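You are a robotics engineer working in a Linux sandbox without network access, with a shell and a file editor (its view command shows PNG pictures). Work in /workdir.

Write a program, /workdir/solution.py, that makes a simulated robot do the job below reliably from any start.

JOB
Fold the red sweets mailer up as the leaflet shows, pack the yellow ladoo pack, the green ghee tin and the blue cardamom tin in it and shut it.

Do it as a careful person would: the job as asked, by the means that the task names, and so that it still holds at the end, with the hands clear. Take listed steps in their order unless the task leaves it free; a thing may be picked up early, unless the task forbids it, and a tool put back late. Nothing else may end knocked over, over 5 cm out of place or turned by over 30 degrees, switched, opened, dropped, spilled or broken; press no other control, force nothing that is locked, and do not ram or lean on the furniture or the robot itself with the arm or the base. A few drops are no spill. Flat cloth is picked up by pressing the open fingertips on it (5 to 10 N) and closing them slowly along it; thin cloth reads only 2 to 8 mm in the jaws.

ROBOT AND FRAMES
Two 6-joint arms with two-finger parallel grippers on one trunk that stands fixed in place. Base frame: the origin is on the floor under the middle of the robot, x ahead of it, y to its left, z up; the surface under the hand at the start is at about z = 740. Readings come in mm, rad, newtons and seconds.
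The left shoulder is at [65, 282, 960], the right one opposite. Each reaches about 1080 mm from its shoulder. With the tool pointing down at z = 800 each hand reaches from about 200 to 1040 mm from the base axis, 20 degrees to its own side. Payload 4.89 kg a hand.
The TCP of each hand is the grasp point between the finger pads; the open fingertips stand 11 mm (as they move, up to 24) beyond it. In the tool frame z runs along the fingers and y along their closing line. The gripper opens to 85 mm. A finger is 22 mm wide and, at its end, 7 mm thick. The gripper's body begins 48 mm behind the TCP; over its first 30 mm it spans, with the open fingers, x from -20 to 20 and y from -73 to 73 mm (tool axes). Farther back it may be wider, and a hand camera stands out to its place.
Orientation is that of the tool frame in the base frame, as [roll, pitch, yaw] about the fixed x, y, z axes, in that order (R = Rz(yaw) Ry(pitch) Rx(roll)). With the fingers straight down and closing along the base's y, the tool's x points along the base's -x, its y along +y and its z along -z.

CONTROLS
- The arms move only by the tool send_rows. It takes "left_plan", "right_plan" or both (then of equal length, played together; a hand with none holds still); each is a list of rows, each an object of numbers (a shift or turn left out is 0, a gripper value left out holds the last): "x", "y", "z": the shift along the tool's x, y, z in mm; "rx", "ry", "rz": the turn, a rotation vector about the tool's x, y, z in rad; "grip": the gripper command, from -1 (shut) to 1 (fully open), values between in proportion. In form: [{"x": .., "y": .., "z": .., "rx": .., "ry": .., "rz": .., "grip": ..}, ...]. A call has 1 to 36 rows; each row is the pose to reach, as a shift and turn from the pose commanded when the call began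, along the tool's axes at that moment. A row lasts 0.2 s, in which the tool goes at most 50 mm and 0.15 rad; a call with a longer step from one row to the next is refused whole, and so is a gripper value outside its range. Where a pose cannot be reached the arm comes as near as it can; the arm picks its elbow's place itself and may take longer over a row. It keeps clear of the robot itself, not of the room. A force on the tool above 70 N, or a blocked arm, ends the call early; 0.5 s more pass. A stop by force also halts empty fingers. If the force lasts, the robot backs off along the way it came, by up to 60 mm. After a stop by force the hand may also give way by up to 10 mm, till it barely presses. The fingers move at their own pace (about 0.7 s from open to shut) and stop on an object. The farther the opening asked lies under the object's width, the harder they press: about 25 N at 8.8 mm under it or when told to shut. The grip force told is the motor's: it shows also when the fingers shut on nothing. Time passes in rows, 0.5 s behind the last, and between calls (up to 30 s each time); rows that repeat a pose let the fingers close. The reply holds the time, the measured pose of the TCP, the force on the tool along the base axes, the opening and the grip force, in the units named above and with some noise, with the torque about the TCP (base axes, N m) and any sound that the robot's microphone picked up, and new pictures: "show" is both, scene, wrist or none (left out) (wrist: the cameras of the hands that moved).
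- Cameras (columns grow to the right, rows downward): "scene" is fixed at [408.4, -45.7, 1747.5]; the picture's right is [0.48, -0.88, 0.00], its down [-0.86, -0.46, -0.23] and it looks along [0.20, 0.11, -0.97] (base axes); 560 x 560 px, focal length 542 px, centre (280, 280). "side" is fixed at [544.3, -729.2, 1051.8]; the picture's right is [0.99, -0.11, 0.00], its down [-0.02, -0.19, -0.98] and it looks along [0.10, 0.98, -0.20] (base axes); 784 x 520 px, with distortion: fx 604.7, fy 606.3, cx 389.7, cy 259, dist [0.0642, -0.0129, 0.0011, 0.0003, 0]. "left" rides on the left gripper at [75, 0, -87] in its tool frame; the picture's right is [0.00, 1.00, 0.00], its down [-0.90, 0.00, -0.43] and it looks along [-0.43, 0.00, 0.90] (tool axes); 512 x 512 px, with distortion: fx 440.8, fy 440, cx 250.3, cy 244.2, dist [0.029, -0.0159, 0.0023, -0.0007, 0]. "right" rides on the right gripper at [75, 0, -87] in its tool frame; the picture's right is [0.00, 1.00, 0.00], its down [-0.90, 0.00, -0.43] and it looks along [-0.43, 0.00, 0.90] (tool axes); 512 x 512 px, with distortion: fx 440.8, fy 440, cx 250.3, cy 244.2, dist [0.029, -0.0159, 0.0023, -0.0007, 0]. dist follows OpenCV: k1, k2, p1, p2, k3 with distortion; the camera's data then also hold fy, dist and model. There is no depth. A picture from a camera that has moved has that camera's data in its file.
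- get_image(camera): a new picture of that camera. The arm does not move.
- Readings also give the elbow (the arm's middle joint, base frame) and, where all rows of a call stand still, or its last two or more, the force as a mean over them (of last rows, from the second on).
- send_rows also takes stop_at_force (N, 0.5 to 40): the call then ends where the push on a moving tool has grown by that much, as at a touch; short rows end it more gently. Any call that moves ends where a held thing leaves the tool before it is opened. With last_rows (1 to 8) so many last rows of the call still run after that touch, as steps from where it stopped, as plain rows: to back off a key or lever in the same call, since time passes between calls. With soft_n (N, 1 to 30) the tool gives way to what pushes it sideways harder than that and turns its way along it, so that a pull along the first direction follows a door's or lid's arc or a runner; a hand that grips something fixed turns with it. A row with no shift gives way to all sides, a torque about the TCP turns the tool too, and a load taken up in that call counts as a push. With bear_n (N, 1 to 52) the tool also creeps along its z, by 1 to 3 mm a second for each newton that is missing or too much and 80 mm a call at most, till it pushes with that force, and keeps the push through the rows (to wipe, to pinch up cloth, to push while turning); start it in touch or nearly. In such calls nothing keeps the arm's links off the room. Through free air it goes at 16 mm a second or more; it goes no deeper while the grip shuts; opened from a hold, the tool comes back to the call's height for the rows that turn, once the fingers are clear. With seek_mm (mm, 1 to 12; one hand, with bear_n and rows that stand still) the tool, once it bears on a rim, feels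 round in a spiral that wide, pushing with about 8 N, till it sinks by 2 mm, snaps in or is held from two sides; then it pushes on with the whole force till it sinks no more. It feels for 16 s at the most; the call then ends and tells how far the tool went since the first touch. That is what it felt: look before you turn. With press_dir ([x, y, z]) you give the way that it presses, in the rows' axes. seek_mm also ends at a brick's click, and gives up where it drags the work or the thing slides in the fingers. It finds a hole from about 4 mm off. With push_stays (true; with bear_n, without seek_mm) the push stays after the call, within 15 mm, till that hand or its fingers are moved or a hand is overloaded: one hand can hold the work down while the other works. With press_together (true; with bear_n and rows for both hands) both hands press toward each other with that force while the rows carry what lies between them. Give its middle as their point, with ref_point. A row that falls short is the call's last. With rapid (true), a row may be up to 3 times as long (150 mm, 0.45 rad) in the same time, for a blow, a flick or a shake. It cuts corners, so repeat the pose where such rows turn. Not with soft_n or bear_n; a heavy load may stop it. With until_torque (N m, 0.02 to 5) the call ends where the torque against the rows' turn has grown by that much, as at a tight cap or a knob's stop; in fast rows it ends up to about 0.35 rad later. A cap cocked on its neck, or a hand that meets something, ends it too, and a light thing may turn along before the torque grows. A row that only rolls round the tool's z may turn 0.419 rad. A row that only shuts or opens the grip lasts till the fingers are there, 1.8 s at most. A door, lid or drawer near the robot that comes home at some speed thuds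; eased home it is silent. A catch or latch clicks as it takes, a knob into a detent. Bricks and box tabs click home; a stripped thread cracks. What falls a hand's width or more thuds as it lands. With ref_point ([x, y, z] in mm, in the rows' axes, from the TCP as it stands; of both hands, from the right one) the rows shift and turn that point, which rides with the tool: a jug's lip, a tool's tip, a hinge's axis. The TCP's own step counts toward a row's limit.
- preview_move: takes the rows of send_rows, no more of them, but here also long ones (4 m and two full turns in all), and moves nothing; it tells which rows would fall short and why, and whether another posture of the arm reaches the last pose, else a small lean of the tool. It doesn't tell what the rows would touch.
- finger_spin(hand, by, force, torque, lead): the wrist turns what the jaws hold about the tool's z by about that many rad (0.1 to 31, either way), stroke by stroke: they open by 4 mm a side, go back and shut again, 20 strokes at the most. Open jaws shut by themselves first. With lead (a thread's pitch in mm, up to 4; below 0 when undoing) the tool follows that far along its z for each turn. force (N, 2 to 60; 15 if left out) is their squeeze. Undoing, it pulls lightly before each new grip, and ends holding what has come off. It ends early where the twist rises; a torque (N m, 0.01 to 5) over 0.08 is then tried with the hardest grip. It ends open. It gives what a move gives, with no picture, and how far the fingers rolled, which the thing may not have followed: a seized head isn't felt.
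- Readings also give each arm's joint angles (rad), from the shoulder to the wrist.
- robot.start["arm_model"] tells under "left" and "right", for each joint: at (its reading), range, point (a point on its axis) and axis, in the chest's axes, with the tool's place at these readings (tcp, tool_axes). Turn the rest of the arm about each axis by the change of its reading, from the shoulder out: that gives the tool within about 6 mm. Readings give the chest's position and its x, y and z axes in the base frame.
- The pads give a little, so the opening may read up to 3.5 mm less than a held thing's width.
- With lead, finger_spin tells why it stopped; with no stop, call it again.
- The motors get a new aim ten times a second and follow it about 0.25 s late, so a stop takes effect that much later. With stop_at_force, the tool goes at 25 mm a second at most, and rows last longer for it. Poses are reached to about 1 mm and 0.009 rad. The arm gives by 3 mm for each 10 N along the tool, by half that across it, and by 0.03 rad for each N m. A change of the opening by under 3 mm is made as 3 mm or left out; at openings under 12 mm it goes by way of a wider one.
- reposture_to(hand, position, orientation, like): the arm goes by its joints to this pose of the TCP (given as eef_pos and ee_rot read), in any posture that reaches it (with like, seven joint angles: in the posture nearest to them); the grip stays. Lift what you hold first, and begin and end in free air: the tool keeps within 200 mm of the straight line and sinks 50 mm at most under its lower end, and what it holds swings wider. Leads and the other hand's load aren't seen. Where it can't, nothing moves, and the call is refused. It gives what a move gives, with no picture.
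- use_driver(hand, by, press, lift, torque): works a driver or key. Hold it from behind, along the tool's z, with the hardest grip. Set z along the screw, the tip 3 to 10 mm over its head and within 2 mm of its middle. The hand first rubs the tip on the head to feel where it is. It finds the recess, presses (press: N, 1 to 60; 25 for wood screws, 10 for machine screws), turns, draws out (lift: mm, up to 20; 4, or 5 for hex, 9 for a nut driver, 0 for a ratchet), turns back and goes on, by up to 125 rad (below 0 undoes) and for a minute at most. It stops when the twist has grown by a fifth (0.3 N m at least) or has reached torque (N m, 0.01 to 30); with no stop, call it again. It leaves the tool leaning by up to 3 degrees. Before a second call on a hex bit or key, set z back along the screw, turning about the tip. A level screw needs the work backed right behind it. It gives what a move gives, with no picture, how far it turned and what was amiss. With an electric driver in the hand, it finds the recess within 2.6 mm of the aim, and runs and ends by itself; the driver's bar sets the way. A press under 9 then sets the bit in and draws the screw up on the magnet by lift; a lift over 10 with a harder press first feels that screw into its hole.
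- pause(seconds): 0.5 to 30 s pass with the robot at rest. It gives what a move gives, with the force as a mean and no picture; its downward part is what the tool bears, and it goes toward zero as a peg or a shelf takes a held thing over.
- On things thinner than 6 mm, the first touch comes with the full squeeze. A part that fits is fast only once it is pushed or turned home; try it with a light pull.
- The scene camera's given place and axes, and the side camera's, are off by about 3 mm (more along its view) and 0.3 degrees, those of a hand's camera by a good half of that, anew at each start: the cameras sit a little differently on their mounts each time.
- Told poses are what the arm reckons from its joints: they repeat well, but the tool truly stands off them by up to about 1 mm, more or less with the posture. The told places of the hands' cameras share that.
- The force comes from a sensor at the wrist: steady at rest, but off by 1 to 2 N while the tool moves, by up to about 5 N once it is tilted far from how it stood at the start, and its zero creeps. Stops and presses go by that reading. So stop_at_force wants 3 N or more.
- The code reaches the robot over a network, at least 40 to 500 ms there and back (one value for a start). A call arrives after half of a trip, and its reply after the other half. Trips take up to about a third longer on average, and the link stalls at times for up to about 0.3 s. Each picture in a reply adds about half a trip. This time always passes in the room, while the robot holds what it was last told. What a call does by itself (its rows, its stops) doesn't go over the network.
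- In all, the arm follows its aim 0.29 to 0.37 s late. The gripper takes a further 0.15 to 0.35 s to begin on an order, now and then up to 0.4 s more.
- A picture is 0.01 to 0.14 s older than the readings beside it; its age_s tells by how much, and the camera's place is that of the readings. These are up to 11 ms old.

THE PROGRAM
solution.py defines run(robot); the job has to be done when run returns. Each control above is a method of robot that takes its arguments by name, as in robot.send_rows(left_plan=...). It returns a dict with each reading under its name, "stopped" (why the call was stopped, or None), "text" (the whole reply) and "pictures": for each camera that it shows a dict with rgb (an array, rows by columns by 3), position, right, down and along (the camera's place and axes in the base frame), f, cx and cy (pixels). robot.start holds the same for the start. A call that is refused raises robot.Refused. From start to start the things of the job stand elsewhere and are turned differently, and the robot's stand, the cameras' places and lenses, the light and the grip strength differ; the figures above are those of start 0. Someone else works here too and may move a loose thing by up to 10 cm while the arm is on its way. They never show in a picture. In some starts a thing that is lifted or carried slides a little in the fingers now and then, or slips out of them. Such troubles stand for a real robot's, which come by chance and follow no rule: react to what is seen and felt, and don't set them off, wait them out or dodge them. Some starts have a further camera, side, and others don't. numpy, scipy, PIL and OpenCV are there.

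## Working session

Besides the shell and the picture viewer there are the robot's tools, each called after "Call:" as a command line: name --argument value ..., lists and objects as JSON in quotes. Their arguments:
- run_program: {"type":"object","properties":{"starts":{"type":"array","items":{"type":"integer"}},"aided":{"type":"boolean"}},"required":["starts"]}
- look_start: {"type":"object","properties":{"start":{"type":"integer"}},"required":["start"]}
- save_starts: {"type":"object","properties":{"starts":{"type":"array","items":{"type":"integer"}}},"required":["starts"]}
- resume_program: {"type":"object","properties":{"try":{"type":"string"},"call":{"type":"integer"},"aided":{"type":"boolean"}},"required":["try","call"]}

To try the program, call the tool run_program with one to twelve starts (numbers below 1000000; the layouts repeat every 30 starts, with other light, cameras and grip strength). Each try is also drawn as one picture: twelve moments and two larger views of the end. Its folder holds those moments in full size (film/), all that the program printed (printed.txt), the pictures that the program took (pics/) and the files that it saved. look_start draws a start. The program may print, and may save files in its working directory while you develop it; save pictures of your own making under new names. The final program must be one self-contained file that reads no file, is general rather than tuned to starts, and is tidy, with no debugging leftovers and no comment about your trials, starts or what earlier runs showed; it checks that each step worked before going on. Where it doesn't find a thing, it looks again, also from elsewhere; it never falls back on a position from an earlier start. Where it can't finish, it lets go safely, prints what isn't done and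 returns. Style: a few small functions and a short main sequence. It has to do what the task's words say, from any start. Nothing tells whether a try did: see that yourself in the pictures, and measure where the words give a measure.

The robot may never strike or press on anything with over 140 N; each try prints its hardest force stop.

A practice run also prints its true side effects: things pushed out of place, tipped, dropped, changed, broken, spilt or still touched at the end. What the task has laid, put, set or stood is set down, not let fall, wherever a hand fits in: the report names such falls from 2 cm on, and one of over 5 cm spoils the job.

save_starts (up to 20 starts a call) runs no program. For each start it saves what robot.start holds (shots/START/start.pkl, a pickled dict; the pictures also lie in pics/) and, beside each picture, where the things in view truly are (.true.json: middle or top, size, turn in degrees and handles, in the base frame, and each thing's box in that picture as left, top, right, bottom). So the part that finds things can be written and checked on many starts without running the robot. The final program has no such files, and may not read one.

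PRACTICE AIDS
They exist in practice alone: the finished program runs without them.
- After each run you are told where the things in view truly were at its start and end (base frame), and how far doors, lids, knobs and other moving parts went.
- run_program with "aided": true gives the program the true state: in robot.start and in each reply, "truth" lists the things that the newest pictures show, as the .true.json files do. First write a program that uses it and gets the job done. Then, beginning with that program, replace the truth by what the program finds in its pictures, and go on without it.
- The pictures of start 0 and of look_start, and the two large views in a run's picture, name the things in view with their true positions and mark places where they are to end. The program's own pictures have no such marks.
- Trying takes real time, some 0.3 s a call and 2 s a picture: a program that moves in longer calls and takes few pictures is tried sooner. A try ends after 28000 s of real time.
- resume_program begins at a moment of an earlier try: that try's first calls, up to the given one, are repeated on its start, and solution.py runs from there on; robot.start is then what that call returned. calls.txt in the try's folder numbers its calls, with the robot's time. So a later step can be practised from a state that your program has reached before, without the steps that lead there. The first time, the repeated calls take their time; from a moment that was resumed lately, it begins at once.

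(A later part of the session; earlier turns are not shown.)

Call:
run_program --starts '[102,65,108,109,110,112,113,114,115,116,117]' --aided true

```text
start 102: the program ran to its end; ended at 874 s after 375 calls; force stops 0; side effects: none; picture: runs/072_start102/film.png
truly, at the start (base frame, mm): red sweets mailer middle [441.0, 225.0, 753.0], turned -90.0 degrees; yellow ladoo pack middle [513.0, -209.0, 767.0], turned 41.0 degrees; red sweets mailer inside top [445.0, 225.0, 755.0], turned -90.0 degrees; green ghee tin middle [542.0, -9.0, 770.0], turned 4.0 degrees; blue cardamom tin middle [381.0, -73.0, 767.0], turned -95.0 degrees; red sweets mailer left back ear middle [530.0, 341.0, 753.0], turned to 0.0 degrees (shut 90.0, open 0.0); red sweets mailer left outer wall middle [441.0, 350.0, 753.0], turned to 0.0 degrees (shut 90.0, open 0.0); red sweets mailer left wall top middle [441.0, 385.0, 753.0], turned to -0.0 degrees (shut 90.0, open 0.0); red sweets mailer left inner wall middle [441.0, 419.0, 753.0], turned to -0.0 degrees (shut 90.0, open 0.0); red sweets mailer left lid wing middle [621.0, 330.0, 753.0], turned to 0.0 degrees (shut 90.0, open 0.0); red sweets mailer back wall middle [532.0, 225.0, 753.0], turned to -0.0 degrees (shut 90.0, open 0.0); red sweets mailer left front ear middle [352.0, 341.0, 753.0], turned to -0.0 degrees (shut 90.0, open 0.0); red sweets mailer lid middle [620.0, 225.0, 753.0], turned to 0.0 degrees (shut 90.0, open 0.0); red sweets mailer right inner wall middle [441.0, 31.0, 753.0], turned to -0.0 degrees (shut 90.0, open 0.0); red sweets mailer front wall middle [351.0, 225.0, 753.0], turned to 0.0 degrees (shut 90.0, open 0.0); pale packing board middle [524.0, 150.0, 746.0], turned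 -90.0 degrees
truly, at the end (base frame, mm): red sweets mailer middle [604.0, 142.0, 753.0], turned -88.0 degrees; yellow ladoo pack middle [605.0, 141.0, 773.0], turned 1.0 degrees; red sweets mailer inside top [608.0, 142.0, 755.0], turned -88.0 degrees; green ghee tin middle [594.0, 191.0, 773.0], turned 5.0 degrees; blue cardamom tin middle [597.0, 90.0, 770.0], turned -94.0 degrees; red sweets mailer right wall top middle [606.0, 52.0, 816.0], turned to 92.4 degrees (shut 90.0, open 0.0); red sweets mailer left wall top middle [601.0, 232.0, 816.0], turned to 91.6 degrees (shut 90.0, open 0.0); red sweets mailer right outer wall middle [606.0, 49.0, 785.0], turned to 89.6 degrees (shut 90.0, open 0.0); red sweets mailer left outer wall middle [601.0, 236.0, 785.0], turned to 89.6 degrees (shut 90.0, open 0.0); red sweets mailer right lid wing middle [607.0, 60.0, 791.0], turned to 89.0 degrees (shut 90.0, open 0.0); red sweets mailer right front ear middle [573.0, 51.0, 784.0], turned to 89.5 degrees (shut 90.0, open 0.0); red sweets mailer right inner wall middle [606.0, 56.0, 785.0], turned to 87.0 degrees (shut 90.0, open 0.0); red sweets mailer left lid wing middle [602.0, 225.0, 791.0], turned to 89.0 degrees (shut 90.0, open 0.0); red sweets mailer right back ear middle [638.0, 53.0, 783.0], turned to 89.5 degrees (shut 90.0, open 0.0); red sweets mailer left inner wall middle [601.0, 228.0, 785.0], turned to 87.7 degrees (shut 90.0, open 0.0); red sweets mailer left front ear middle [568.0, 231.0, 784.0], turned to 89.5 degrees (shut 90.0, open 0.0)
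truly, parts that move: red sweets mailer left back ear turns from 90 (shut) to 0 (open) degrees: 0 at the start, 0 to 168.6 on the way, 89.5 at the end; red sweets mailer left outer wall turns from 90 (shut) to 0 (open) degrees: 0 at the start, 0 to 90.4 on the way, 89.6 at the end; red sweets mailer left wall top turns from 90 (shut) to 0 (open) degrees: -0 at the start, -0 to 94.2 on the way, 91.6 at the end; red sweets mailer left inner wall turns from 90 (shut) to 0 (open) degrees: -0 at the start, -0 to 111.6 on the way, 87.7 at the end; red sweets mailer left lid wing turns from 90 (shut) to 0 (open) degrees: 0 at the start, -0.8 to 96.1 on the way, 89 at the end; red sweets mailer back wall turns from 90 (shut) to 0 (open) degrees: -0 at the start, -0 to 91.2 on the way, 91.1 at the end; red sweets mailer left front ear turns from 90 (shut) to 0 (open) degrees: -0 at the start, -6 to 172 on the way, 89.5 at the end; red sweets mailer lid turns from 90 (shut) to 0 (open) degrees: 0 at the start, -44.3 to 91.2 on the way, 91.2 at the end

start 65: the program ran to its end; ended at 891 s after 377 calls; force stops 0; side effects: none; picture: runs/072_start65/film.png
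truly, at the start (base frame, mm): red sweets mailer middle [439.0, 138.0, 753.0], turned -90.0 degrees; yellow ladoo pack middle [607.0, -160.0, 770.0], turned 36.0 degrees; red sweets mailer inside top [443.0, 138.0, 755.0], turned -90.0 degrees; green ghee tin middle [496.0, -148.0, 770.0], turned 122.0 degrees; blue cardamom tin middle [432.0, -302.0, 759.0], turned 179.0 degrees; red sweets mailer left back ear middle [527.0, 255.0, 753.0], turned to 0.0 degrees (shut 90.0, open 0.0); red sweets mailer left outer wall middle [438.0, 263.0, 753.0], turned to 0.0 degrees (shut 90.0, open 0.0); red sweets mailer left wall top middle [437.0, 298.0, 753.0], turned to -0.0 degrees (shut 90.0, open 0.0); red sweets mailer back wall middle [529.0, 139.0, 753.0], turned to -0.0 degrees (shut 90.0, open 0.0); red sweets mailer left lid wing middle [618.0, 245.0, 753.0], turned to 0.0 degrees (shut 90.0, open 0.0); red sweets mailer left inner wall middle [437.0, 332.0, 753.0], turned to -0.0 degrees (shut 90.0, open 0.0); red sweets mailer lid middle [618.0, 139.0, 753.0], turned to 0.0 degrees (shut 90.0, open 0.0); red sweets mailer left front ear middle [348.0, 253.0, 753.0], turned to -0.0 degrees (shut 90.0, open 0.0); pale packing board middle [522.0, 64.0, 746.0], turned -90.0 degrees; red sweets mailer front wall middle [348.0, 137.0, 753.0], turned to 0.0 degrees (shut 90.0, open 0.0); red sweets mailer right back ear middle [529.0, 22.0, 753.0], turned to 0.0 degrees (shut 90.0, open 0.0)
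truly, at the end (base frame, mm): red sweets mailer middle [604.0, 137.0, 753.0], turned -88.0 degrees; yellow ladoo pack middle [606.0, 134.0, 773.0], turned 2.0 degrees; red sweets mailer inside top [608.0, 137.0, 755.0], turned -88.0 degrees; green ghee tin middle [594.0, 186.0, 773.0], turned 119.0 degrees; blue cardamom tin middle [597.0, 86.0, 770.0], turned -8.0 degrees; red sweets mailer right wall top middle [607.0, 47.0, 816.0], turned to 92.4 degrees (shut 90.0, open 0.0); red sweets mailer left wall top middle [601.0, 227.0, 817.0], turned to 87.7 degrees (shut 90.0, open 0.0); red sweets mailer right outer wall middle [607.0, 44.0, 785.0], turned to 89.6 degrees (shut 90.0, open 0.0); red sweets mailer left outer wall middle [601.0, 231.0, 785.0], turned to 89.6 degrees (shut 90.0, open 0.0); red sweets mailer right lid wing middle [607.0, 55.0, 791.0], turned to 89.0 degrees (shut 90.0, open 0.0); red sweets mailer right inner wall middle [607.0, 51.0, 785.0], turned to 87.0 degrees (shut 90.0, open 0.0); red sweets mailer right front ear middle [574.0, 46.0, 784.0], turned to 89.5 degrees (shut 90.0, open 0.0); red sweets mailer right back ear middle [639.0, 48.0, 783.0], turned to 89.5 degrees (shut 90.0, open 0.0); red sweets mailer left lid wing middle [602.0, 220.0, 791.0], turned to 89.0 degrees (shut 90.0, open 0.0); red sweets mailer left inner wall middle [602.0, 224.0, 786.0], turned to 91.7 degrees (shut 90.0, open 0.0); red sweets mailer left front ear middle [568.0, 226.0, 784.0], turned to 89.5 degrees (shut 90.0, open 0.0)
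truly, parts that move: red sweets mailer left back ear turns from 90 (shut) to 0 (open) degrees: 0 at the start, 0 to 171.5 on the way, 89.5 at the end; red sweets mailer left outer wall turns from 90 (shut) to 0 (open) degrees: 0 at the start, 0 to 90.5 on the way, 89.6 at the end; red sweets mailer left wall top turns from 90 (shut) to 0 (open) degrees: -0 at the start, -0 to 89.5 on the way, 87.7 at the end; red sweets mailer back wall turns from 90 (shut) to 0 (open) degrees: -0 at the start, -0 to 92.3 on the way, 91.1 at the end; red sweets mailer left lid wing turns from 90 (shut) to 0 (open) degrees: 0 at the start, -0.1 to 97.2 on the way, 89 at the end; red sweets mailer left inner wall turns from 90 (shut) to 0 (open) degrees: -0 at the start, -0 to 120.2 on the way, 91.7 at the end; red sweets mailer lid turns from 90 (shut) to 0 (open) degrees: 0 at the start, -47.8 to 91.2 on the way, 91.2 at the end; red sweets mailer left front ear turns from 90 (shut) to 0 (open) degrees: -0 at the start, -6.2 to 172 on the way, 89.5 at the end

start 108: the program ran to its end; ended at 809 s after 367 calls; force stops 0; side effects: none; picture: runs/072_start108/film.png
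truly, at the start (base frame, mm): red sweets mailer middle [449.0, 163.0, 753.0], turned -91.0 degrees; yellow ladoo pack middle [630.0, -81.0, 770.0], turned -12.0 degrees; red sweets mailer inside top [453.0, 163.0, 755.0], turned -91.0 degrees; green ghee tin middle [538.0, -57.0, 770.0], turned -171.0 degrees; blue cardamom tin middle [363.0, -45.0, 767.0], turned -85.0 degrees; red sweets mailer right lid wing middle [628.0, 56.0, 753.0], turned to 0.0 degrees (shut 90.0, open 0.0); red sweets mailer right inner wall middle [447.0, -31.0, 753.0], turned to -0.0 degrees (shut 90.0, open 0.0); red sweets mailer right back ear middle [537.0, 46.0, 753.0], turned to 0.0 degrees (shut 90.0, open 0.0); mailer leaflet middle [878.0, -13.0, 873.0], turned -89.0 degrees; red sweets mailer right wall top middle [447.0, 3.0, 753.0], turned to -0.0 degrees (shut 90.0, open 0.0); red sweets mailer left back ear middle [540.0, 278.0, 753.0], turned to 0.0 degrees (shut 90.0, open 0.0); red sweets mailer left lid wing middle [631.0, 266.0, 753.0], turned to 0.0 degrees (shut 90.0, open 0.0); red sweets mailer back wall middle [540.0, 162.0, 753.0], turned to -0.0 degrees (shut 90.0, open 0.0); red sweets mailer right outer wall middle [448.0, 38.0, 753.0], turned to 0.0 degrees (shut 90.0, open 0.0); red sweets mailer lid middle [629.0, 161.0, 753.0], turned to 0.0 degrees (shut 90.0, open 0.0); pale packing board middle [531.0, 87.0, 746.0], turned -91.0 degrees
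truly, at the end (base frame, mm): red sweets mailer middle [598.0, 143.0, 753.0], turned -90.0 degrees; yellow ladoo pack middle [603.0, 140.0, 773.0], turned 0.0 degrees; red sweets mailer inside top [602.0, 143.0, 755.0], turned -90.0 degrees; green ghee tin middle [591.0, 193.0, 773.0], turned -172.0 degrees; blue cardamom tin middle [593.0, 92.0, 770.0], turned -85.0 degrees; red sweets mailer right wall top middle [598.0, 53.0, 816.0], turned to 92.7 degrees (shut 90.0, open 0.0); red sweets mailer left wall top middle [597.0, 233.0, 817.0], turned to 89.7 degrees (shut 90.0, open 0.0); red sweets mailer right outer wall middle [598.0, 49.0, 785.0], turned to 89.6 degrees (shut 90.0, open 0.0); red sweets mailer right lid wing middle [599.0, 60.0, 791.0], turned to 89.0 degrees (shut 90.0, open 0.0); red sweets mailer left outer wall middle [597.0, 236.0, 785.0], turned to 89.6 degrees (shut 90.0, open 0.0); red sweets mailer right inner wall middle [598.0, 56.0, 785.0], turned to 86.7 degrees (shut 90.0, open 0.0); red sweets mailer right front ear middle [565.0, 53.0, 784.0], turned to 89.5 degrees (shut 90.0, open 0.0); red sweets mailer right back ear middle [630.0, 53.0, 783.0], turned to 89.5 degrees (shut 90.0, open 0.0); red sweets mailer left lid wing middle [598.0, 225.0, 791.0], turned to 89.0 degrees (shut 90.0, open 0.0); red sweets mailer left inner wall middle [597.0, 229.0, 786.0], turned to 89.7 degrees (shut 90.0, open 0.0); red sweets mailer left front ear middle [564.0, 233.0, 784.0], turned to 89.5 degrees (shut 90.0, open 0.0)
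truly, parts that move: red sweets mailer right lid wing turns from 90 (shut) to 0 (open) degrees: 0 at the start, -0.4 to 95.7 on the way, 89 at the end; red sweets mailer right inner wall turns from 90 (shut) to 0 (open) degrees: -0 at the start, -0 to 109.9 on the way, 86.7 at the end; red sweets mailer right back ear turns from 90 (shut) to 0 (open) degrees: 0 at the start, 0 to 171.2 on the way, 89.5 at the end; red sweets mailer right wall top turns from 90 (shut) to 0 (open) degrees: -0 at the start, -0 to 98.9 on the way, 92.7 at the end; red sweets mailer left back ear turns from 90 (shut) to 0 (open) degrees: 0 at the start, 0 to 172 on the way, 89.5 at the end; red sweets mailer left lid wing turns from 90 (shut) to 0 (open) degrees: 0 at the start, -0.1 to 96.3 on the way, 89 at the end; red sweets mailer back wall turns from 90 (shut) to 0 (open) degrees: -0 at the start, -0 to 92.3 on the way, 91.1 at the end; red sweets mailer right outer wall turns from 90 (shut) to 0 (open) degrees: 0 at the start, 0 to 90.4 on the way, 89.6 at the end

start 109: the program ran to its end; ended at 746 s after 370 calls; force stops 0; side effects: none; picture: runs/072_start109/film.png
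truly, at the start (base frame, mm): red sweets mailer middle [510.0, 146.0, 753.0], turned -90.0 degrees; yellow ladoo pack middle [628.0, -160.0, 770.0], turned -167.0 degrees; red sweets mailer inside top [514.0, 146.0, 755.0], turned -90.0 degrees; green ghee tin middle [697.0, -54.0, 770.0], turned 33.0 degrees; blue cardamom tin middle [515.0, -114.0, 767.0], turned -28.0 degrees; red sweets mailer left back ear middle [600.0, 262.0, 753.0], turned to 0.0 degrees (shut 90.0, open 0.0); red sweets mailer left outer wall middle [511.0, 271.0, 753.0], turned to 0.0 degrees (shut 90.0, open 0.0); red sweets mailer back wall middle [601.0, 146.0, 753.0], turned to -0.0 degrees (shut 90.0, open 0.0); red sweets mailer left wall top middle [511.0, 306.0, 753.0], turned to -0.0 degrees (shut 90.0, open 0.0); red sweets mailer left lid wing middle [691.0, 251.0, 753.0], turned to 0.0 degrees (shut 90.0, open 0.0); red sweets mailer left inner wall middle [511.0, 340.0, 753.0], turned to -0.0 degrees (shut 90.0, open 0.0); red sweets mailer lid middle [690.0, 145.0, 753.0], turned to 0.0 degrees (shut 90.0, open 0.0); red sweets mailer left front ear middle [422.0, 262.0, 753.0], turned to -0.0 degrees (shut 90.0, open 0.0); red sweets mailer front wall middle [420.0, 146.0, 753.0], turned to 0.0 degrees (shut 90.0, open 0.0); pale packing board middle [593.0, 71.0, 746.0], turned -90.0 degrees; red sweets mailer right back ear middle [599.0, 29.0, 753.0], turned to 0.0 degrees (shut 90.0, open 0.0)
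truly, at the end (base frame, mm): red sweets mailer middle [597.0, 144.0, 753.0], turned -90.0 degrees; yellow ladoo pack middle [601.0, 142.0, 773.0], turned 180.0 degrees; red sweets mailer inside top [601.0, 144.0, 755.0], turned -90.0 degrees; green ghee tin middle [591.0, 193.0, 773.0], turned 30.0 degrees; blue cardamom tin middle [592.0, 92.0, 770.0], turned -28.0 degrees; red sweets mailer right wall top middle [597.0, 54.0, 816.0], turned to 92.3 degrees (shut 90.0, open 0.0); red sweets mailer left wall top middle [598.0, 235.0, 817.0], turned to 87.4 degrees (shut 90.0, open 0.0); red sweets mailer right outer wall middle [597.0, 51.0, 785.0], turned to 89.6 degrees (shut 90.0, open 0.0); red sweets mailer left outer wall middle [598.0, 238.0, 785.0], turned to 89.6 degrees (shut 90.0, open 0.0); red sweets mailer right lid wing middle [598.0, 62.0, 791.0], turned to 89.0 degrees (shut 90.0, open 0.0); red sweets mailer right inner wall middle [597.0, 58.0, 785.0], turned to 87.0 degrees (shut 90.0, open 0.0); red sweets mailer right back ear middle [630.0, 54.0, 783.0], turned to 89.5 degrees (shut 90.0, open 0.0); red sweets mailer right front ear middle [564.0, 54.0, 784.0], turned to 89.5 degrees (shut 90.0, open 0.0); red sweets mailer left lid wing middle [598.0, 227.0, 791.0], turned to 89.0 degrees (shut 90.0, open 0.0); red sweets mailer left inner wall middle [598.0, 231.0, 786.0], turned to 92.0 degrees (shut 90.0, open 0.0); red sweets mailer left front ear middle [564.0, 234.0, 784.0], turned to 89.5 degrees (shut 90.0, open 0.0)
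truly, parts that move: red sweets mailer left back ear turns from 90 (shut) to 0 (open) degrees: 0 at the start, 0 to 171 on the way, 89.5 at the end; red sweets mailer left outer wall turns from 90 (shut) to 0 (open) degrees: 0 at the start, 0 to 90.5 on the way, 89.6 at the end; red sweets mailer back wall turns from 90 (shut) to 0 (open) degrees: -0 at the start, -0 to 91.2 on the way, 91.1 at the end; red sweets mailer left wall top turns from 90 (shut) to 0 (open) degrees: -0 at the start, -0 to 89.7 on the way, 87.4 at the end; red sweets mailer left lid wing turns from 90 (shut) to 0 (open) degrees: 0 at the start, -0.3 to 96.9 on the way, 89 at the end; red sweets mailer left inner wall turns from 90 (shut) to 0 (open) degrees: -0 at the start, -0 to 123.4 on the way, 92 at the end; red sweets mailer lid turns from 90 (shut) to 0 (open) degrees: 0 at the start, -44.8 to 91.2 on the way, 91.2 at the end; red sweets mailer left front ear turns from 90 (shut) to 0 (open) degrees: -0 at the start, -6.5 to 172 on the way, 89.5 at the end

start 110: the program ran to its end; ended at 775 s after 380 calls; force stops 0; side effects: none; picture: runs/072_start110/film.png
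truly, at the start (base frame, mm): red sweets mailer middle [499.0, 224.0, 753.0], turned -91.0 degrees; yellow ladoo pack middle [641.0, -5.0, 770.0], turned 170.0 degrees; red sweets mailer inside top [503.0, 224.0, 755.0], turned -91.0 degrees; green ghee tin middle [498.0, -206.0, 765.0], turned 168.0 degrees; blue cardamom tin middle [410.0, -166.0, 767.0], turned 100.0 degrees; red sweets mailer right inner wall middle [496.0, 30.0, 753.0], turned to -0.0 degrees (shut 90.0, open 0.0); red sweets mailer left outer wall middle [501.0, 349.0, 753.0], turned to 0.0 degrees (shut 90.0, open 0.0); red sweets mailer front wall middle [409.0, 225.0, 753.0], turned to 0.0 degrees (shut 90.0, open 0.0); red sweets mailer back wall middle [590.0, 223.0, 753.0], turned to -0.0 degrees (shut 90.0, open 0.0); red sweets mailer left front ear middle [412.0, 342.0, 753.0], turned to -0.0 degrees (shut 90.0, open 0.0); red sweets mailer left wall top middle [501.0, 384.0, 753.0], turned to -0.0 degrees (shut 90.0, open 0.0); red sweets mailer left back ear middle [590.0, 339.0, 753.0], turned to 0.0 degrees (shut 90.0, open 0.0); red sweets mailer right wall top middle [497.0, 64.0, 753.0], turned to -0.0 degrees (shut 90.0, open 0.0); red sweets mailer left inner wall middle [502.0, 418.0, 753.0], turned to -0.0 degrees (shut 90.0, open 0.0); pale packing board middle [581.0, 148.0, 746.0], turned -91.0 degrees; red sweets mailer right outer wall middle [497.0, 99.0, 753.0], turned to 0.0 degrees (shut 90.0, open 0.0)
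truly, at the end (base frame, mm): red sweets mailer middle [597.0, 146.0, 753.0], turned -91.0 degrees; yellow ladoo pack middle [600.0, 143.0, 773.0], turned 179.0 degrees; red sweets mailer inside top [601.0, 145.0, 755.0], turned -91.0 degrees; green ghee tin middle [591.0, 195.0, 773.0], turned 170.0 degrees; blue cardamom tin middle [590.0, 95.0, 770.0], turned 99.0 degrees; red sweets mailer right wall top middle [595.0, 55.0, 816.0], turned to 92.7 degrees (shut 90.0, open 0.0); red sweets mailer left wall top middle [598.0, 236.0, 816.0], turned to 91.7 degrees (shut 90.0, open 0.0); red sweets mailer right outer wall middle [595.0, 52.0, 785.0], turned to 89.6 degrees (shut 90.0, open 0.0); red sweets mailer right lid wing middle [596.0, 63.0, 791.0], turned to 89.0 degrees (shut 90.0, open 0.0); red sweets mailer left outer wall middle [598.0, 239.0, 785.0], turned to 89.6 degrees (shut 90.0, open 0.0); red sweets mailer right inner wall middle [595.0, 59.0, 785.0], turned to 86.7 degrees (shut 90.0, open 0.0); red sweets mailer right front ear middle [562.0, 56.0, 784.0], turned to 89.5 degrees (shut 90.0, open 0.0); red sweets mailer right back ear middle [628.0, 55.0, 783.0], turned to 89.5 degrees (shut 90.0, open 0.0); red sweets mailer left lid wing middle [599.0, 228.0, 791.0], turned to 89.0 degrees (shut 90.0, open 0.0); red sweets mailer left inner wall middle [598.0, 232.0, 785.0], turned to 87.7 degrees (shut 90.0, open 0.0); red sweets mailer left front ear middle [565.0, 236.0, 784.0], turned to 89.5 degrees (shut 90.0, open 0.0)
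truly, parts that move: red sweets mailer right inner wall turns from 90 (shut) to 0 (open) degrees: -0 at the start, -0 to 109.7 on the way, 86.7 at the end; red sweets mailer left outer wall turns from 90 (shut) to 0 (open) degrees: 0 at the start, 0 to 90.4 on the way, 89.6 at the end; red sweets mailer front wall turns from 90 (shut) to 0 (open) degrees: 0 at the start, 0 to 139.3 on the way, 89.2 at the end; red sweets mailer back wall turns from 90 (shut) to 0 (open) degrees: -0 at the start, -0 to 92.3 on the way, 91.1 at the end; red sweets mailer left front ear turns from 90 (shut) to 0 (open) degrees: -0 at the start, -8.7 to 172 on the way, 89.5 at the end; red sweets mailer left wall top turns from 90 (shut) to 0 (open) degrees: -0 at the start, -0 to 94.8 on the way, 91.7 at the end; red sweets mailer left back ear turns from 90 (shut) to 0 (open) degrees: 0 at the start, 0 to 170.2 on the way, 89.5 at the end; red sweets mailer right wall top turns from 90 (shut) to 0 (open) degrees: -0 at the start, -0 to 98.6 on the way, 92.7 at the end

start 112: the program ran to its end; ended at 705 s after 346 calls; force stops 0; side effects: none; picture: runs/072_start112/film.png
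truly, at the start (base frame, mm): red sweets mailer middle [449.0, 145.0, 753.0], turned -91.0 degrees; yellow ladoo pack middle [626.0, -216.0, 770.0], turned -45.0 degrees; red sweets mailer inside top [453.0, 145.0, 755.0], turned -91.0 degrees; green ghee tin middle [352.0, -204.0, 770.0], turned -100.0 degrees; blue cardamom tin middle [539.0, -232.0, 767.0], turned -103.0 degrees; red sweets mailer left lid wing middle [631.0, 248.0, 753.0], turned to 0.0 degrees (shut 90.0, open 0.0); red sweets mailer left back ear middle [540.0, 260.0, 753.0], turned to 0.0 degrees (shut 90.0, open 0.0); red sweets mailer lid middle [628.0, 142.0, 753.0], turned to 0.0 degrees (shut 90.0, open 0.0); red sweets mailer tuck flap middle [713.0, 141.0, 753.0], turned to 0.0 degrees (shut 90.0, open 0.0); red sweets mailer back wall middle [539.0, 144.0, 753.0], turned to -0.0 degrees (shut 90.0, open 0.0); red sweets mailer left outer wall middle [451.0, 270.0, 753.0], turned to 0.0 degrees (shut 90.0, open 0.0); red sweets mailer left wall top middle [451.0, 305.0, 753.0], turned to -0.0 degrees (shut 90.0, open 0.0); red sweets mailer left inner wall middle [452.0, 340.0, 753.0], turned to -0.0 degrees (shut 90.0, open 0.0); red sweets mailer right lid wing middle [627.0, 37.0, 753.0], turned to 0.0 degrees (shut 90.0, open 0.0); pale packing board middle [530.0, 69.0, 746.0], turned -91.0 degrees; teal t-shirt middle [878.0, 390.0, 775.0], its own corners (two of the hem, then the upper outer ends) [[797.0, 395.0, 742.0], [873.0, 413.0, 741.0], [894.0, 292.0, 741.0], [817.0, 463.0, 743.0]], the middle of its top edge [970.0, 338.0, 742.0], 17% lying open
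truly, at the end (base frame, mm): red sweets mailer middle [605.0, 142.0, 753.0], turned -89.0 degrees; yellow ladoo pack middle [609.0, 140.0, 773.0], turned 2.0 degrees; red sweets mailer inside top [609.0, 142.0, 755.0], turned -89.0 degrees; green ghee tin middle [597.0, 190.0, 773.0], turned -99.0 degrees; blue cardamom tin middle [597.0, 90.0, 770.0], turned -101.0 degrees; red sweets mailer right wall top middle [607.0, 52.0, 816.0], turned to 92.8 degrees (shut 90.0, open 0.0); red sweets mailer left wall top middle [603.0, 232.0, 817.0], turned to 86.8 degrees (shut 90.0, open 0.0); red sweets mailer right outer wall middle [607.0, 48.0, 785.0], turned to 89.6 degrees (shut 90.0, open 0.0); red sweets mailer right lid wing middle [608.0, 59.0, 791.0], turned to 89.0 degrees (shut 90.0, open 0.0); red sweets mailer left outer wall middle [602.0, 235.0, 785.0], turned to 89.6 degrees (shut 90.0, open 0.0); red sweets mailer right inner wall middle [607.0, 55.0, 785.0], turned to 86.5 degrees (shut 90.0, open 0.0); red sweets mailer right front ear middle [574.0, 51.0, 784.0], turned to 89.5 degrees (shut 90.0, open 0.0); red sweets mailer right back ear middle [639.0, 53.0, 783.0], turned to 89.5 degrees (shut 90.0, open 0.0); red sweets mailer left lid wing middle [603.0, 224.0, 791.0], turned to 89.0 degrees (shut 90.0, open 0.0); red sweets mailer left inner wall middle [603.0, 228.0, 786.0], turned to 92.6 degrees (shut 90.0, open 0.0); red sweets mailer left front ear middle [569.0, 231.0, 784.0], turned to 89.5 degrees (shut 90.0, open 0.0)
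truly, parts that move: red sweets mailer left lid wing turns from 90 (shut) to 0 (open) degrees: 0 at the start, 0 to 96.4 on the way, 89 at the end; red sweets mailer left back ear turns from 90 (shut) to 0 (open) degrees: 0 at the start, 0 to 170.7 on the way, 89.5 at the end; red sweets mailer lid turns from 90 (shut) to 0 (open) degrees: 0 at the start, -46.2 to 91.2 on the way, 91.2 at the end; red sweets mailer tuck flap turns from 90 (shut) to 0 (open) degrees: 0 at the start, 0 to 117.4 on the way, 88.4 at the end; red sweets mailer back wall turns from 90 (shut) to 0 (open) degrees: -0 at the start, -0 to 91.2 on the way, 91.1 at the end; red sweets mailer left outer wall turns from 90 (shut) to 0 (open) degrees: 0 at the start, 0 to 90.4 on the way, 89.6 at the end; red sweets mailer left wall top turns from 90 (shut) to 0 (open) degrees: -0 at the start, -0 to 88.9 on the way, 86.8 at the end; red sweets mailer left inner wall turns from 90 (shut) to 0 (open) degrees: -0 at the start, -0 to 117.9 on the way, 92.6 at the end

start 113: the program ran to its end; ended at 677 s after 352 calls; force stops 1, the hardest at 70 N; side effects: none; picture: runs/072_start113/film.png
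truly, at the start (base frame, mm): red sweets mailer middle [601.0, 151.0, 753.0], turned -90.0 degrees; yellow ladoo pack middle [666.0, -247.0, 770.0], turned -115.0 degrees; red sweets mailer inside top [605.0, 151.0, 755.0], turned -90.0 degrees; green ghee tin middle [812.0, -226.0, 770.0], turned -20.0 degrees; blue cardamom tin middle [791.0, -152.0, 767.0], turned -4.0 degrees; red sweets mailer front wall middle [510.0, 151.0, 753.0], turned to 0.0 degrees (shut 90.0, open 0.0); red sweets mailer left front ear middle [511.0, 267.0, 753.0], turned to -0.0 degrees (shut 90.0, open 0.0); red sweets mailer left outer wall middle [600.0, 276.0, 753.0], turned to 0.0 degrees (shut 90.0, open 0.0); red sweets mailer left wall top middle [600.0, 311.0, 753.0], turned to -0.0 degrees (shut 90.0, open 0.0); red sweets mailer left inner wall middle [600.0, 346.0, 753.0], turned to -0.0 degrees (shut 90.0, open 0.0); red sweets mailer right front ear middle [512.0, 35.0, 753.0], turned to -0.0 degrees (shut 90.0, open 0.0); red sweets mailer back wall middle [691.0, 152.0, 753.0], turned to -0.0 degrees (shut 90.0, open 0.0); red sweets mailer left back ear middle [690.0, 268.0, 753.0], turned to 0.0 degrees (shut 90.0, open 0.0); red sweets mailer right outer wall middle [601.0, 26.0, 753.0], turned to 0.0 degrees (shut 90.0, open 0.0); pale packing board middle [684.0, 77.0, 746.0], turned -90.0 degrees; red sweets mailer right wall top middle [601.0, -9.0, 753.0], turned to -0.0 degrees (shut 90.0, open 0.0)
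truly, at the end (base frame, mm): red sweets mailer middle [604.0, 144.0, 753.0], turned -88.0 degrees; yellow ladoo pack middle [606.0, 141.0, 773.0], turned -179.0 degrees; red sweets mailer inside top [608.0, 144.0, 755.0], turned -88.0 degrees; green ghee tin middle [594.0, 193.0, 773.0], turned -18.0 degrees; blue cardamom tin middle [597.0, 92.0, 770.0], turned -3.0 degrees; red sweets mailer right wall top middle [606.0, 53.0, 817.0], turned to 90.3 degrees (shut 90.0, open 0.0); red sweets mailer left wall top middle [601.0, 234.0, 816.0], turned to 90.7 degrees (shut 90.0, open 0.0); red sweets mailer right outer wall middle [606.0, 50.0, 785.0], turned to 89.6 degrees (shut 90.0, open 0.0); red sweets mailer right lid wing middle [607.0, 61.0, 791.0], turned to 89.0 degrees (shut 90.0, open 0.0); red sweets mailer right inner wall middle [606.0, 57.0, 785.0], turned to 89.0 degrees (shut 90.0, open 0.0); red sweets mailer left outer wall middle [601.0, 237.0, 785.0], turned to 89.6 degrees (shut 90.0, open 0.0); red sweets mailer right front ear middle [573.0, 52.0, 784.0], turned to 89.5 degrees (shut 90.0, open 0.0); red sweets mailer right back ear middle [638.0, 55.0, 783.0], turned to 89.5 degrees (shut 90.0, open 0.0); red sweets mailer left lid wing middle [602.0, 226.0, 791.0], turned to 89.0 degrees (shut 90.0, open 0.0); red sweets mailer left inner wall middle [601.0, 230.0, 785.0], turned to 88.7 degrees (shut 90.0, open 0.0); red sweets mailer left front ear middle [568.0, 233.0, 784.0], turned to 89.5 degrees (shut 90.0, open 0.0)
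truly, parts that move: red sweets mailer front wall turns from 90 (shut) to 0 (open) degrees: 0 at the start, 0 to 137.1 on the way, 89.2 at the end; red sweets mailer left front ear turns from 90 (shut) to 0 (open) degrees: -0 at the start, -4.7 to 172 on the way, 89.5 at the end; red sweets mailer left outer wall turns from 90 (shut) to 0 (open) degrees: 0 at the start, 0 to 90.5 on the way, 89.6 at the end; red sweets mailer left wall top turns from 90 (shut) to 0 (open) degrees: -0 at the start, -0 to 93 on the way, 90.7 at the end; red sweets mailer left inner wall turns from 90 (shut) to 0 (open) degrees: -0 at the start, -0 to 127.1 on the way, 88.7 at the end; red sweets mailer right front ear turns from 90 (shut) to 0 (open) degrees: -0 at the start, -4.7 to 172 on the way, 89.5 at the end; red sweets mailer back wall turns from 90 (shut) to 0 (open) degrees: -0 at the start, -0 to 92.3 on the way, 91.2 at the end; red sweets mailer left back ear turns from 90 (shut) to 0 (open) degrees: 0 at the start, 0 to 171.6 on the way, 89.5 at the end

start 114: the program ran to its end; ended at 825 s after 352 calls; force stops 0; side effects: none; picture: runs/072_start114/film.png
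truly, at the start (base frame, mm): red sweets mailer middle [503.0, 211.0, 753.0], turned -89.0 degrees; yellow ladoo pack middle [667.0, -141.0, 770.0], turned -66.0 degrees; red sweets mailer inside top [507.0, 211.0, 755.0], turned -89.0 degrees; green ghee tin middle [466.0, -192.0, 770.0], turned 84.0 degrees; blue cardamom tin middle [479.0, -88.0, 767.0], turned 63.0 degrees; red sweets mailer back wall middle [594.0, 213.0, 753.0], turned to -0.0 degrees (shut 90.0, open 0.0); red sweets mailer left back ear middle [590.0, 329.0, 753.0], turned to 0.0 degrees (shut 90.0, open 0.0); red sweets mailer lid middle [683.0, 215.0, 753.0], turned to 0.0 degrees (shut 90.0, open 0.0); red sweets mailer left lid wing middle [681.0, 321.0, 753.0], turned to 0.0 degrees (shut 90.0, open 0.0); red sweets mailer left outer wall middle [500.0, 336.0, 753.0], turned to 0.0 degrees (shut 90.0, open 0.0); pale packing board middle [588.0, 138.0, 746.0], turned -89.0 degrees; red sweets mailer left wall top middle [500.0, 371.0, 753.0], turned to -0.0 degrees (shut 90.0, open 0.0); red sweets mailer right back ear middle [595.0, 97.0, 753.0], turned to 0.0 degrees (shut 90.0, open 0.0); red sweets mailer right lid wing middle [686.0, 110.0, 753.0], turned to 0.0 degrees (shut 90.0, open 0.0); red sweets mailer tuck flap middle [768.0, 217.0, 753.0], turned to 0.0 degrees (shut 90.0, open 0.0); red sweets mailer left inner wall middle [499.0, 405.0, 753.0], turned to -0.0 degrees (shut 90.0, open 0.0)
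truly, at the end (base frame, mm): red sweets mailer middle [609.0, 142.0, 753.0], turned -88.0 degrees; yellow ladoo pack middle [611.0, 138.0, 773.0], turned 2.0 degrees; red sweets mailer inside top [613.0, 142.0, 755.0], turned -88.0 degrees; green ghee tin middle [596.0, 188.0, 773.0], turned 86.0 degrees; blue cardamom tin middle [600.0, 89.0, 770.0], turned 94.0 degrees; red sweets mailer right wall top middle [613.0, 52.0, 816.0], turned to 92.5 degrees (shut 90.0, open 0.0); red sweets mailer left wall top middle [606.0, 232.0, 816.0], turned to 91.5 degrees (shut 90.0, open 0.0); red sweets mailer right outer wall middle [613.0, 48.0, 785.0], turned to 89.6 degrees (shut 90.0, open 0.0); red sweets mailer right lid wing middle [613.0, 59.0, 791.0], turned to 89.0 degrees (shut 90.0, open 0.0); red sweets mailer right front ear middle [580.0, 50.0, 784.0], turned to 89.5 degrees (shut 90.0, open 0.0); red sweets mailer right inner wall middle [613.0, 55.0, 785.0], turned to 86.8 degrees (shut 90.0, open 0.0); red sweets mailer left outer wall middle [605.0, 235.0, 785.0], turned to 89.6 degrees (shut 90.0, open 0.0); red sweets mailer right back ear middle [645.0, 53.0, 783.0], turned to 89.5 degrees (shut 90.0, open 0.0); red sweets mailer left lid wing middle [607.0, 224.0, 791.0], turned to 89.0 degrees (shut 90.0, open 0.0); red sweets mailer left inner wall middle [606.0, 228.0, 785.0], turned to 87.8 degrees (shut 90.0, open 0.0); red sweets mailer left front ear middle [573.0, 230.0, 784.0], turned to 89.5 degrees (shut 90.0, open 0.0)
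truly, parts that move: red sweets mailer back wall turns from 90 (shut) to 0 (open) degrees: -0 at the start, -0 to 92.3 on the way, 91.1 at the end; red sweets mailer left back ear turns from 90 (shut) to 0 (open) degrees: 0 at the start, 0 to 167.9 on the way, 89.5 at the end; red sweets mailer lid turns from 90 (shut) to 0 (open) degrees: 0 at the start, -47.5 to 91.2 on the way, 91.2 at the end; red sweets mailer left lid wing turns from 90 (shut) to 0 (open) degrees: 0 at the start, 0 to 96.3 on the way, 89 at the end; red sweets mailer left outer wall turns from 90 (shut) to 0 (open) degrees: 0 at the start, 0 to 90.4 on the way, 89.6 at the end; red sweets mailer left wall top turns from 90 (shut) to 0 (open) degrees: -0 at the start, -0 to 94.8 on the way, 91.5 at the end; red sweets mailer right back ear turns from 90 (shut) to 0 (open) degrees: 0 at the start, 0 to 169.7 on the way, 89.5 at the end; red sweets mailer right lid wing turns from 90 (shut) to 0 (open) degrees: 0 at the start, -0.4 to 96.2 on the way, 89 at the end

start 115: the program ran to its end; ended at 756 s after 372 calls; force stops 0; side effects: none; picture: runs/072_start115/film.png
truly, at the start (base frame, mm): red sweets mailer middle [425.0, 196.0, 753.0], turned -90.0 degrees; yellow ladoo pack middle [633.0, -75.0, 770.0], turned -118.0 degrees; red sweets mailer inside top [429.0, 196.0, 755.0], turned -90.0 degrees; green ghee tin middle [513.0, -193.0, 764.0], turned -117.0 degrees; blue cardamom tin middle [391.0, -162.0, 767.0], turned 63.0 degrees; red sweets mailer left lid wing middle [604.0, 302.0, 753.0], turned to 0.0 degrees (shut 90.0, open 0.0); red sweets mailer tuck flap middle [689.0, 197.0, 753.0], turned to 0.0 degrees (shut 90.0, open 0.0); red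 sweets mailer lid middle [604.0, 196.0, 753.0], turned to 0.0 degrees (shut 90.0, open 0.0); red sweets mailer left back ear middle [513.0, 312.0, 753.0], turned to 0.0 degrees (shut 90.0, open 0.0); teal t-shirt middle [878.0, 490.0, 775.0], its own corners (two of the hem, then the upper outer ends) [[797.0, 495.0, 742.0], [873.0, 513.0, 741.0], [894.0, 392.0, 741.0], [817.0, 563.0, 743.0]], the middle of its top edge [970.0, 437.0, 742.0], 17% lying open; red sweets mailer back wall middle [515.0, 196.0, 753.0], turned to -0.0 degrees (shut 90.0, open 0.0); pale packing board middle [534.0, 163.0, 746.0], turned -90.0 degrees; mailer leaflet middle [873.0, 71.0, 873.0], turned -91.0 degrees; red sweets mailer right lid wing middle [605.0, 91.0, 753.0], turned to 0.0 degrees (shut 90.0, open 0.0); red sweets mailer left outer wall middle [424.0, 321.0, 753.0], turned to 0.0 degrees (shut 90.0, open 0.0); red sweets mailer left wall top middle [424.0, 355.0, 753.0], turned to -0.0 degrees (shut 90.0, open 0.0)
truly, at the end (base frame, mm): red sweets mailer middle [600.0, 142.0, 753.0], turned -89.0 degrees; yellow ladoo pack middle [603.0, 139.0, 773.0], turned -179.0 degrees; red sweets mailer inside top [604.0, 142.0, 755.0], turned -89.0 degrees; green ghee tin middle [593.0, 191.0, 773.0], turned -97.0 degrees; blue cardamom tin middle [595.0, 90.0, 770.0], turned 64.0 degrees; red sweets mailer right wall top middle [601.0, 51.0, 816.0], turned to 92.4 degrees (shut 90.0, open 0.0); red sweets mailer left wall top middle [598.0, 232.0, 817.0], turned to 87.6 degrees (shut 90.0, open 0.0); red sweets mailer right outer wall middle [601.0, 48.0, 785.0], turned to 89.6 degrees (shut 90.0, open 0.0); red sweets mailer right lid wing middle [602.0, 59.0, 791.0],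 turned to 89.0 degrees (shut 90.0, open 0.0); red sweets mailer left outer wall middle [598.0, 235.0, 785.0], turned to 89.6 degrees (shut 90.0, open 0.0); red sweets mailer right inner wall middle [601.0, 55.0, 785.0], turned to 87.0 degrees (shut 90.0, open 0.0); red sweets mailer right front ear middle [568.0, 51.0, 784.0], turned to 89.5 degrees (shut 90.0, open 0.0); red sweets mailer right back ear middle [633.0, 52.0, 783.0], turned to 89.5 degrees (shut 90.0, open 0.0); red sweets mailer left lid wing middle [599.0, 224.0, 791.0], turned to 89.0 degrees (shut 90.0, open 0.0); red sweets mailer left inner wall middle [598.0, 228.0, 786.0], turned to 91.8 degrees (shut 90.0, open 0.0); red sweets mailer left front ear middle [565.0, 231.0, 784.0], turned to 89.5 degrees (shut 90.0, open 0.0)
truly, parts that move: red sweets mailer left lid wing turns from 90 (shut) to 0 (open) degrees: 0 at the start, -0.1 to 95.9 on the way, 89 at the end; red sweets mailer tuck flap turns from 90 (shut) to 0 (open) degrees: 0 at the start, -0.4 to 117.4 on the way, 88.4 at the end; red sweets mailer lid turns from 90 (shut) to 0 (open) degrees: 0 at the start, -43.4 to 91.2 on the way, 91.2 at the end; red sweets mailer left back ear turns from 90 (shut) to 0 (open) degrees: 0 at the start, 0 to 171.3 on the way, 89.5 at the end; red sweets mailer back wall turns from 90 (shut) to 0 (open) degrees: -0 at the start, -0 to 92.3 on the way, 91.1 at the end; red sweets mailer right lid wing turns from 90 (shut) to 0 (open) degrees: 0 at the start, -0.7 to 96.1 on the way, 89 at the end; red sweets mailer left outer wall turns from 90 (shut) to 0 (open) degrees: 0 at the start, 0 to 90.5 on the way, 89.6 at the end; red sweets mailer left wall top turns from 90 (shut) to 0 (open) degrees: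 -0 at the start, -0 to 90 on the way, 87.6 at the end

start 116: the program ran to its end; ended at 756 s after 351 calls; force stops 0; side effects: none; picture: runs/072_start116/film.png
truly, at the start (base frame, mm): red sweets mailer middle [491.0, 125.0, 753.0], turned -90.0 degrees; yellow ladoo pack middle [602.0, -189.0, 770.0], turned 64.0 degrees; red sweets mailer inside top [495.0, 125.0, 755.0], turned -90.0 degrees; green ghee tin middle [598.0, -312.0, 763.0], turned 79.0 degrees; blue cardamom tin middle [491.0, -218.0, 767.0], turned 17.0 degrees; red sweets mailer left outer wall middle [491.0, 250.0, 753.0], turned to 0.0 degrees (shut 90.0, open 0.0); red sweets mailer left back ear middle [580.0, 241.0, 753.0], turned to 0.0 degrees (shut 90.0, open 0.0); red sweets mailer back wall middle [582.0, 125.0, 753.0], turned to -0.0 degrees (shut 90.0, open 0.0); red sweets mailer left wall top middle [491.0, 285.0, 753.0], turned to -0.0 degrees (shut 90.0, open 0.0); red sweets mailer left inner wall middle [491.0, 319.0, 753.0], turned to -0.0 degrees (shut 90.0, open 0.0); red sweets mailer left front ear middle [402.0, 241.0, 753.0], turned to -0.0 degrees (shut 90.0, open 0.0); red sweets mailer front wall middle [401.0, 125.0, 753.0], turned to 0.0 degrees (shut 90.0, open 0.0); red sweets mailer left lid wing middle [671.0, 230.0, 753.0], turned to 0.0 degrees (shut 90.0, open 0.0); red sweets mailer lid middle [670.0, 125.0, 753.0], turned to 0.0 degrees (shut 90.0, open 0.0); pale packing board middle [574.0, 50.0, 746.0], turned -90.0 degrees; red sweets mailer right back ear middle [580.0, 9.0, 753.0], turned to 0.0 degrees (shut 90.0, open 0.0)
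truly, at the end (base frame, mm): red sweets mailer middle [579.0, 127.0, 753.0], turned -90.0 degrees; yellow ladoo pack middle [587.0, 123.0, 773.0], turned 0.0 degrees; red sweets mailer inside top [583.0, 127.0, 755.0], turned -90.0 degrees; green ghee tin middle [541.0, -224.0, 770.0], turned 95.0 degrees; blue cardamom tin middle [492.0, -218.0, 767.0], turned 17.0 degrees; red sweets mailer left lid wing middle [659.0, 232.0, 871.0], turned to 0.0 degrees (shut 90.0, open 0.0); red sweets mailer tuck flap middle [688.0, 127.0, 950.0], turned to -0.0 degrees (shut 90.0, open 0.0); red sweets mailer left wall top middle [579.0, 217.0, 816.0], turned to 90.7 degrees (shut 90.0, open 0.0); red sweets mailer right lid wing middle [659.0, 22.0, 871.0], turned to 0.0 degrees (shut 90.0, open 0.0); red sweets mailer right wall top middle [579.0, 37.0, 816.0], turned to 92.4 degrees (shut 90.0, open 0.0); red sweets mailer left outer wall middle [579.0, 221.0, 785.0], turned to 89.6 degrees (shut 90.0, open 0.0); red sweets mailer lid middle [659.0, 127.0, 870.0], turned to -19.9 degrees (shut 90.0, open 0.0); red sweets mailer left inner wall middle [579.0, 214.0, 785.0], turned to 88.6 degrees (shut 90.0, open 0.0); red sweets mailer right outer wall middle [579.0, 34.0, 785.0], turned to 89.6 degrees (shut 90.0, open 0.0); red sweets mailer left back ear middle [612.0, 217.0, 784.0], turned to 89.5 degrees (shut 90.0, open 0.0); red sweets mailer left front ear middle [547.0, 217.0, 783.0], turned to 89.5 degrees (shut 90.0, open 0.0)
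truly, parts that move: red sweets mailer left outer wall turns from 90 (shut) to 0 (open) degrees: 0 at the start, 0 to 90.5 on the way, 89.6 at the end; red sweets mailer left back ear turns from 90 (shut) to 0 (open) degrees: 0 at the start, 0 to 171.1 on the way, 89.5 at the end; red sweets mailer back wall turns from 90 (shut) to 0 (open) degrees: -0 at the start, -0 to 90.7 on the way, 89.4 at the end; red sweets mailer left wall top turns from 90 (shut) to 0 (open) degrees: -0 at the start, -0 to 93.1 on the way, 90.7 at the end; red sweets mailer left inner wall turns from 90 (shut) to 0 (open) degrees: -0 at the start, -0 to 134.9 on the way, 88.6 at the end; red sweets mailer left front ear turns from 90 (shut) to 0 (open) degrees: -0 at the start, -6.5 to 172 on the way, 89.5 at the end; red sweets mailer front wall turns from 90 (shut) to 0 (open) degrees: 0 at the start, 0 to 138.2 on the way, 90.7 at the end; red sweets mailer left lid wing turns from 90 (shut) to 0 (open) degrees: 0 at the start, 0 to 0 on the way, 0 at the end
not done: the green ghee tin is not packed

start 117: the program ran to its end; ended at 543 s after 288 calls; force stops 0; side effects: none; picture: runs/072_start117/film.png
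truly, at the start (base frame, mm): red sweets mailer middle [557.0, 218.0, 753.0], turned -90.0 degrees; yellow ladoo pack middle [545.0, -213.0, 766.0], turned 162.0 degrees; red sweets mailer inside top [561.0, 218.0, 755.0], turned -90.0 degrees; green ghee tin middle [660.0, -1.0, 770.0], turned -69.0 degrees; blue cardamom tin middle [741.0, 8.0, 767.0], turned 139.0 degrees; red sweets mailer right inner wall middle [556.0, 23.0, 753.0], turned to -0.0 degrees (shut 90.0, open 0.0); red sweets mailer right wall top middle [556.0, 58.0, 753.0], turned to -0.0 degrees (shut 90.0, open 0.0); red sweets mailer right outer wall middle [557.0, 93.0, 753.0], turned to 0.0 degrees (shut 90.0, open 0.0); red sweets mailer left back ear middle [647.0, 333.0, 753.0], turned to 0.0 degrees (shut 90.0, open 0.0); red sweets mailer left wall top middle [558.0, 377.0, 753.0], turned to -0.0 degrees (shut 90.0, open 0.0); red sweets mailer left outer wall middle [557.0, 343.0, 753.0], turned to 0.0 degrees (shut 90.0, open 0.0); red sweets mailer left inner wall middle [558.0, 412.0, 753.0], turned to -0.0 degrees (shut 90.0, open 0.0); red sweets mailer right front ear middle [467.0, 102.0, 753.0], turned to -0.0 degrees (shut 90.0, open 0.0); red sweets mailer left lid wing middle [738.0, 322.0, 753.0], turned to 0.0 degrees (shut 90.0, open 0.0); red sweets mailer right back ear middle [646.0, 101.0, 753.0], turned to 0.0 degrees (shut 90.0, open 0.0); red sweets mailer back wall middle [648.0, 217.0, 753.0], turned to -0.0 degrees (shut 90.0, open 0.0)
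truly, at the end (base frame, mm): red sweets mailer middle [578.0, 145.0, 753.0], turned -90.0 degrees; yellow ladoo pack middle [545.0, -213.0, 766.0], turned 162.0 degrees; red sweets mailer inside top [582.0, 145.0, 755.0], turned -90.0 degrees; green ghee tin middle [678.0, -73.0, 770.0], turned -69.0 degrees; blue cardamom tin middle [783.0, 7.0, 767.0], turned 139.0 degrees; red sweets mailer left lid wing middle [659.0, 251.0, 870.0], turned to 0.0 degrees (shut 90.0, open 0.0); red sweets mailer tuck flap middle [691.0, 145.0, 949.0], turned to -0.1 degrees (shut 90.0, open 0.0); red sweets mailer left wall top middle [577.0, 235.0, 816.0], turned to 91.4 degrees (shut 90.0, open 0.0); red sweets mailer right lid wing middle [660.0, 40.0, 870.0], turned to 0.0 degrees (shut 90.0, open 0.0); red sweets mailer left outer wall middle [577.0, 238.0, 785.0], turned to 89.6 degrees (shut 90.0, open 0.0); red sweets mailer lid middle [659.0, 145.0, 870.0], turned to -21.4 degrees (shut 90.0, open 0.0); red sweets mailer left inner wall middle [577.0, 231.0, 785.0], turned to 88.0 degrees (shut 90.0, open 0.0); red sweets mailer left back ear middle [610.0, 235.0, 784.0], turned to 89.5 degrees (shut 90.0, open 0.0); red sweets mailer left front ear middle [545.0, 235.0, 783.0], turned to 89.5 degrees (shut 90.0, open 0.0); red sweets mailer right wall top middle [578.0, 55.0, 816.0], turned to 92.6 degrees (shut 90.0, open 0.0); red sweets mailer right outer wall middle [578.0, 51.0, 785.0], turned to 89.6 degrees (shut 90.0, open 0.0)
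truly, parts that move: red sweets mailer right inner wall turns from 90 (shut) to 0 (open) degrees: -0 at the start, -0 to 110.3 on the way, 86.8 at the end; red sweets mailer right wall top turns from 90 (shut) to 0 (open) degrees: -0 at the start, -0 to 98.4 on the way, 92.6 at the end; red sweets mailer right outer wall turns from 90 (shut) to 0 (open) degrees: 0 at the start, 0 to 90.4 on the way, 89.6 at the end; red sweets mailer left back ear turns from 90 (shut) to 0 (open) degrees: 0 at the start, 0 to 169.6 on the way, 89.5 at the end; red sweets mailer left wall top turns from 90 (shut) to 0 (open) degrees: -0 at the start, -0 to 93.9 on the way, 91.4 at the end; red sweets mailer left outer wall turns from 90 (shut) to 0 (open) degrees: 0 at the start, 0 to 90.5 on the way, 89.6 at the end; red sweets mailer left inner wall turns from 90 (shut) to 0 (open) degrees: -0 at the start, -0 to 125.4 on the way, 88 at the end; red sweets mailer right front ear turns from 90 (shut) to 0 (open) degrees: -0 at the start, -3.6 to 172 on the way, 89.8 at the end
not done: the yellow ladoo pack can't be made out
```

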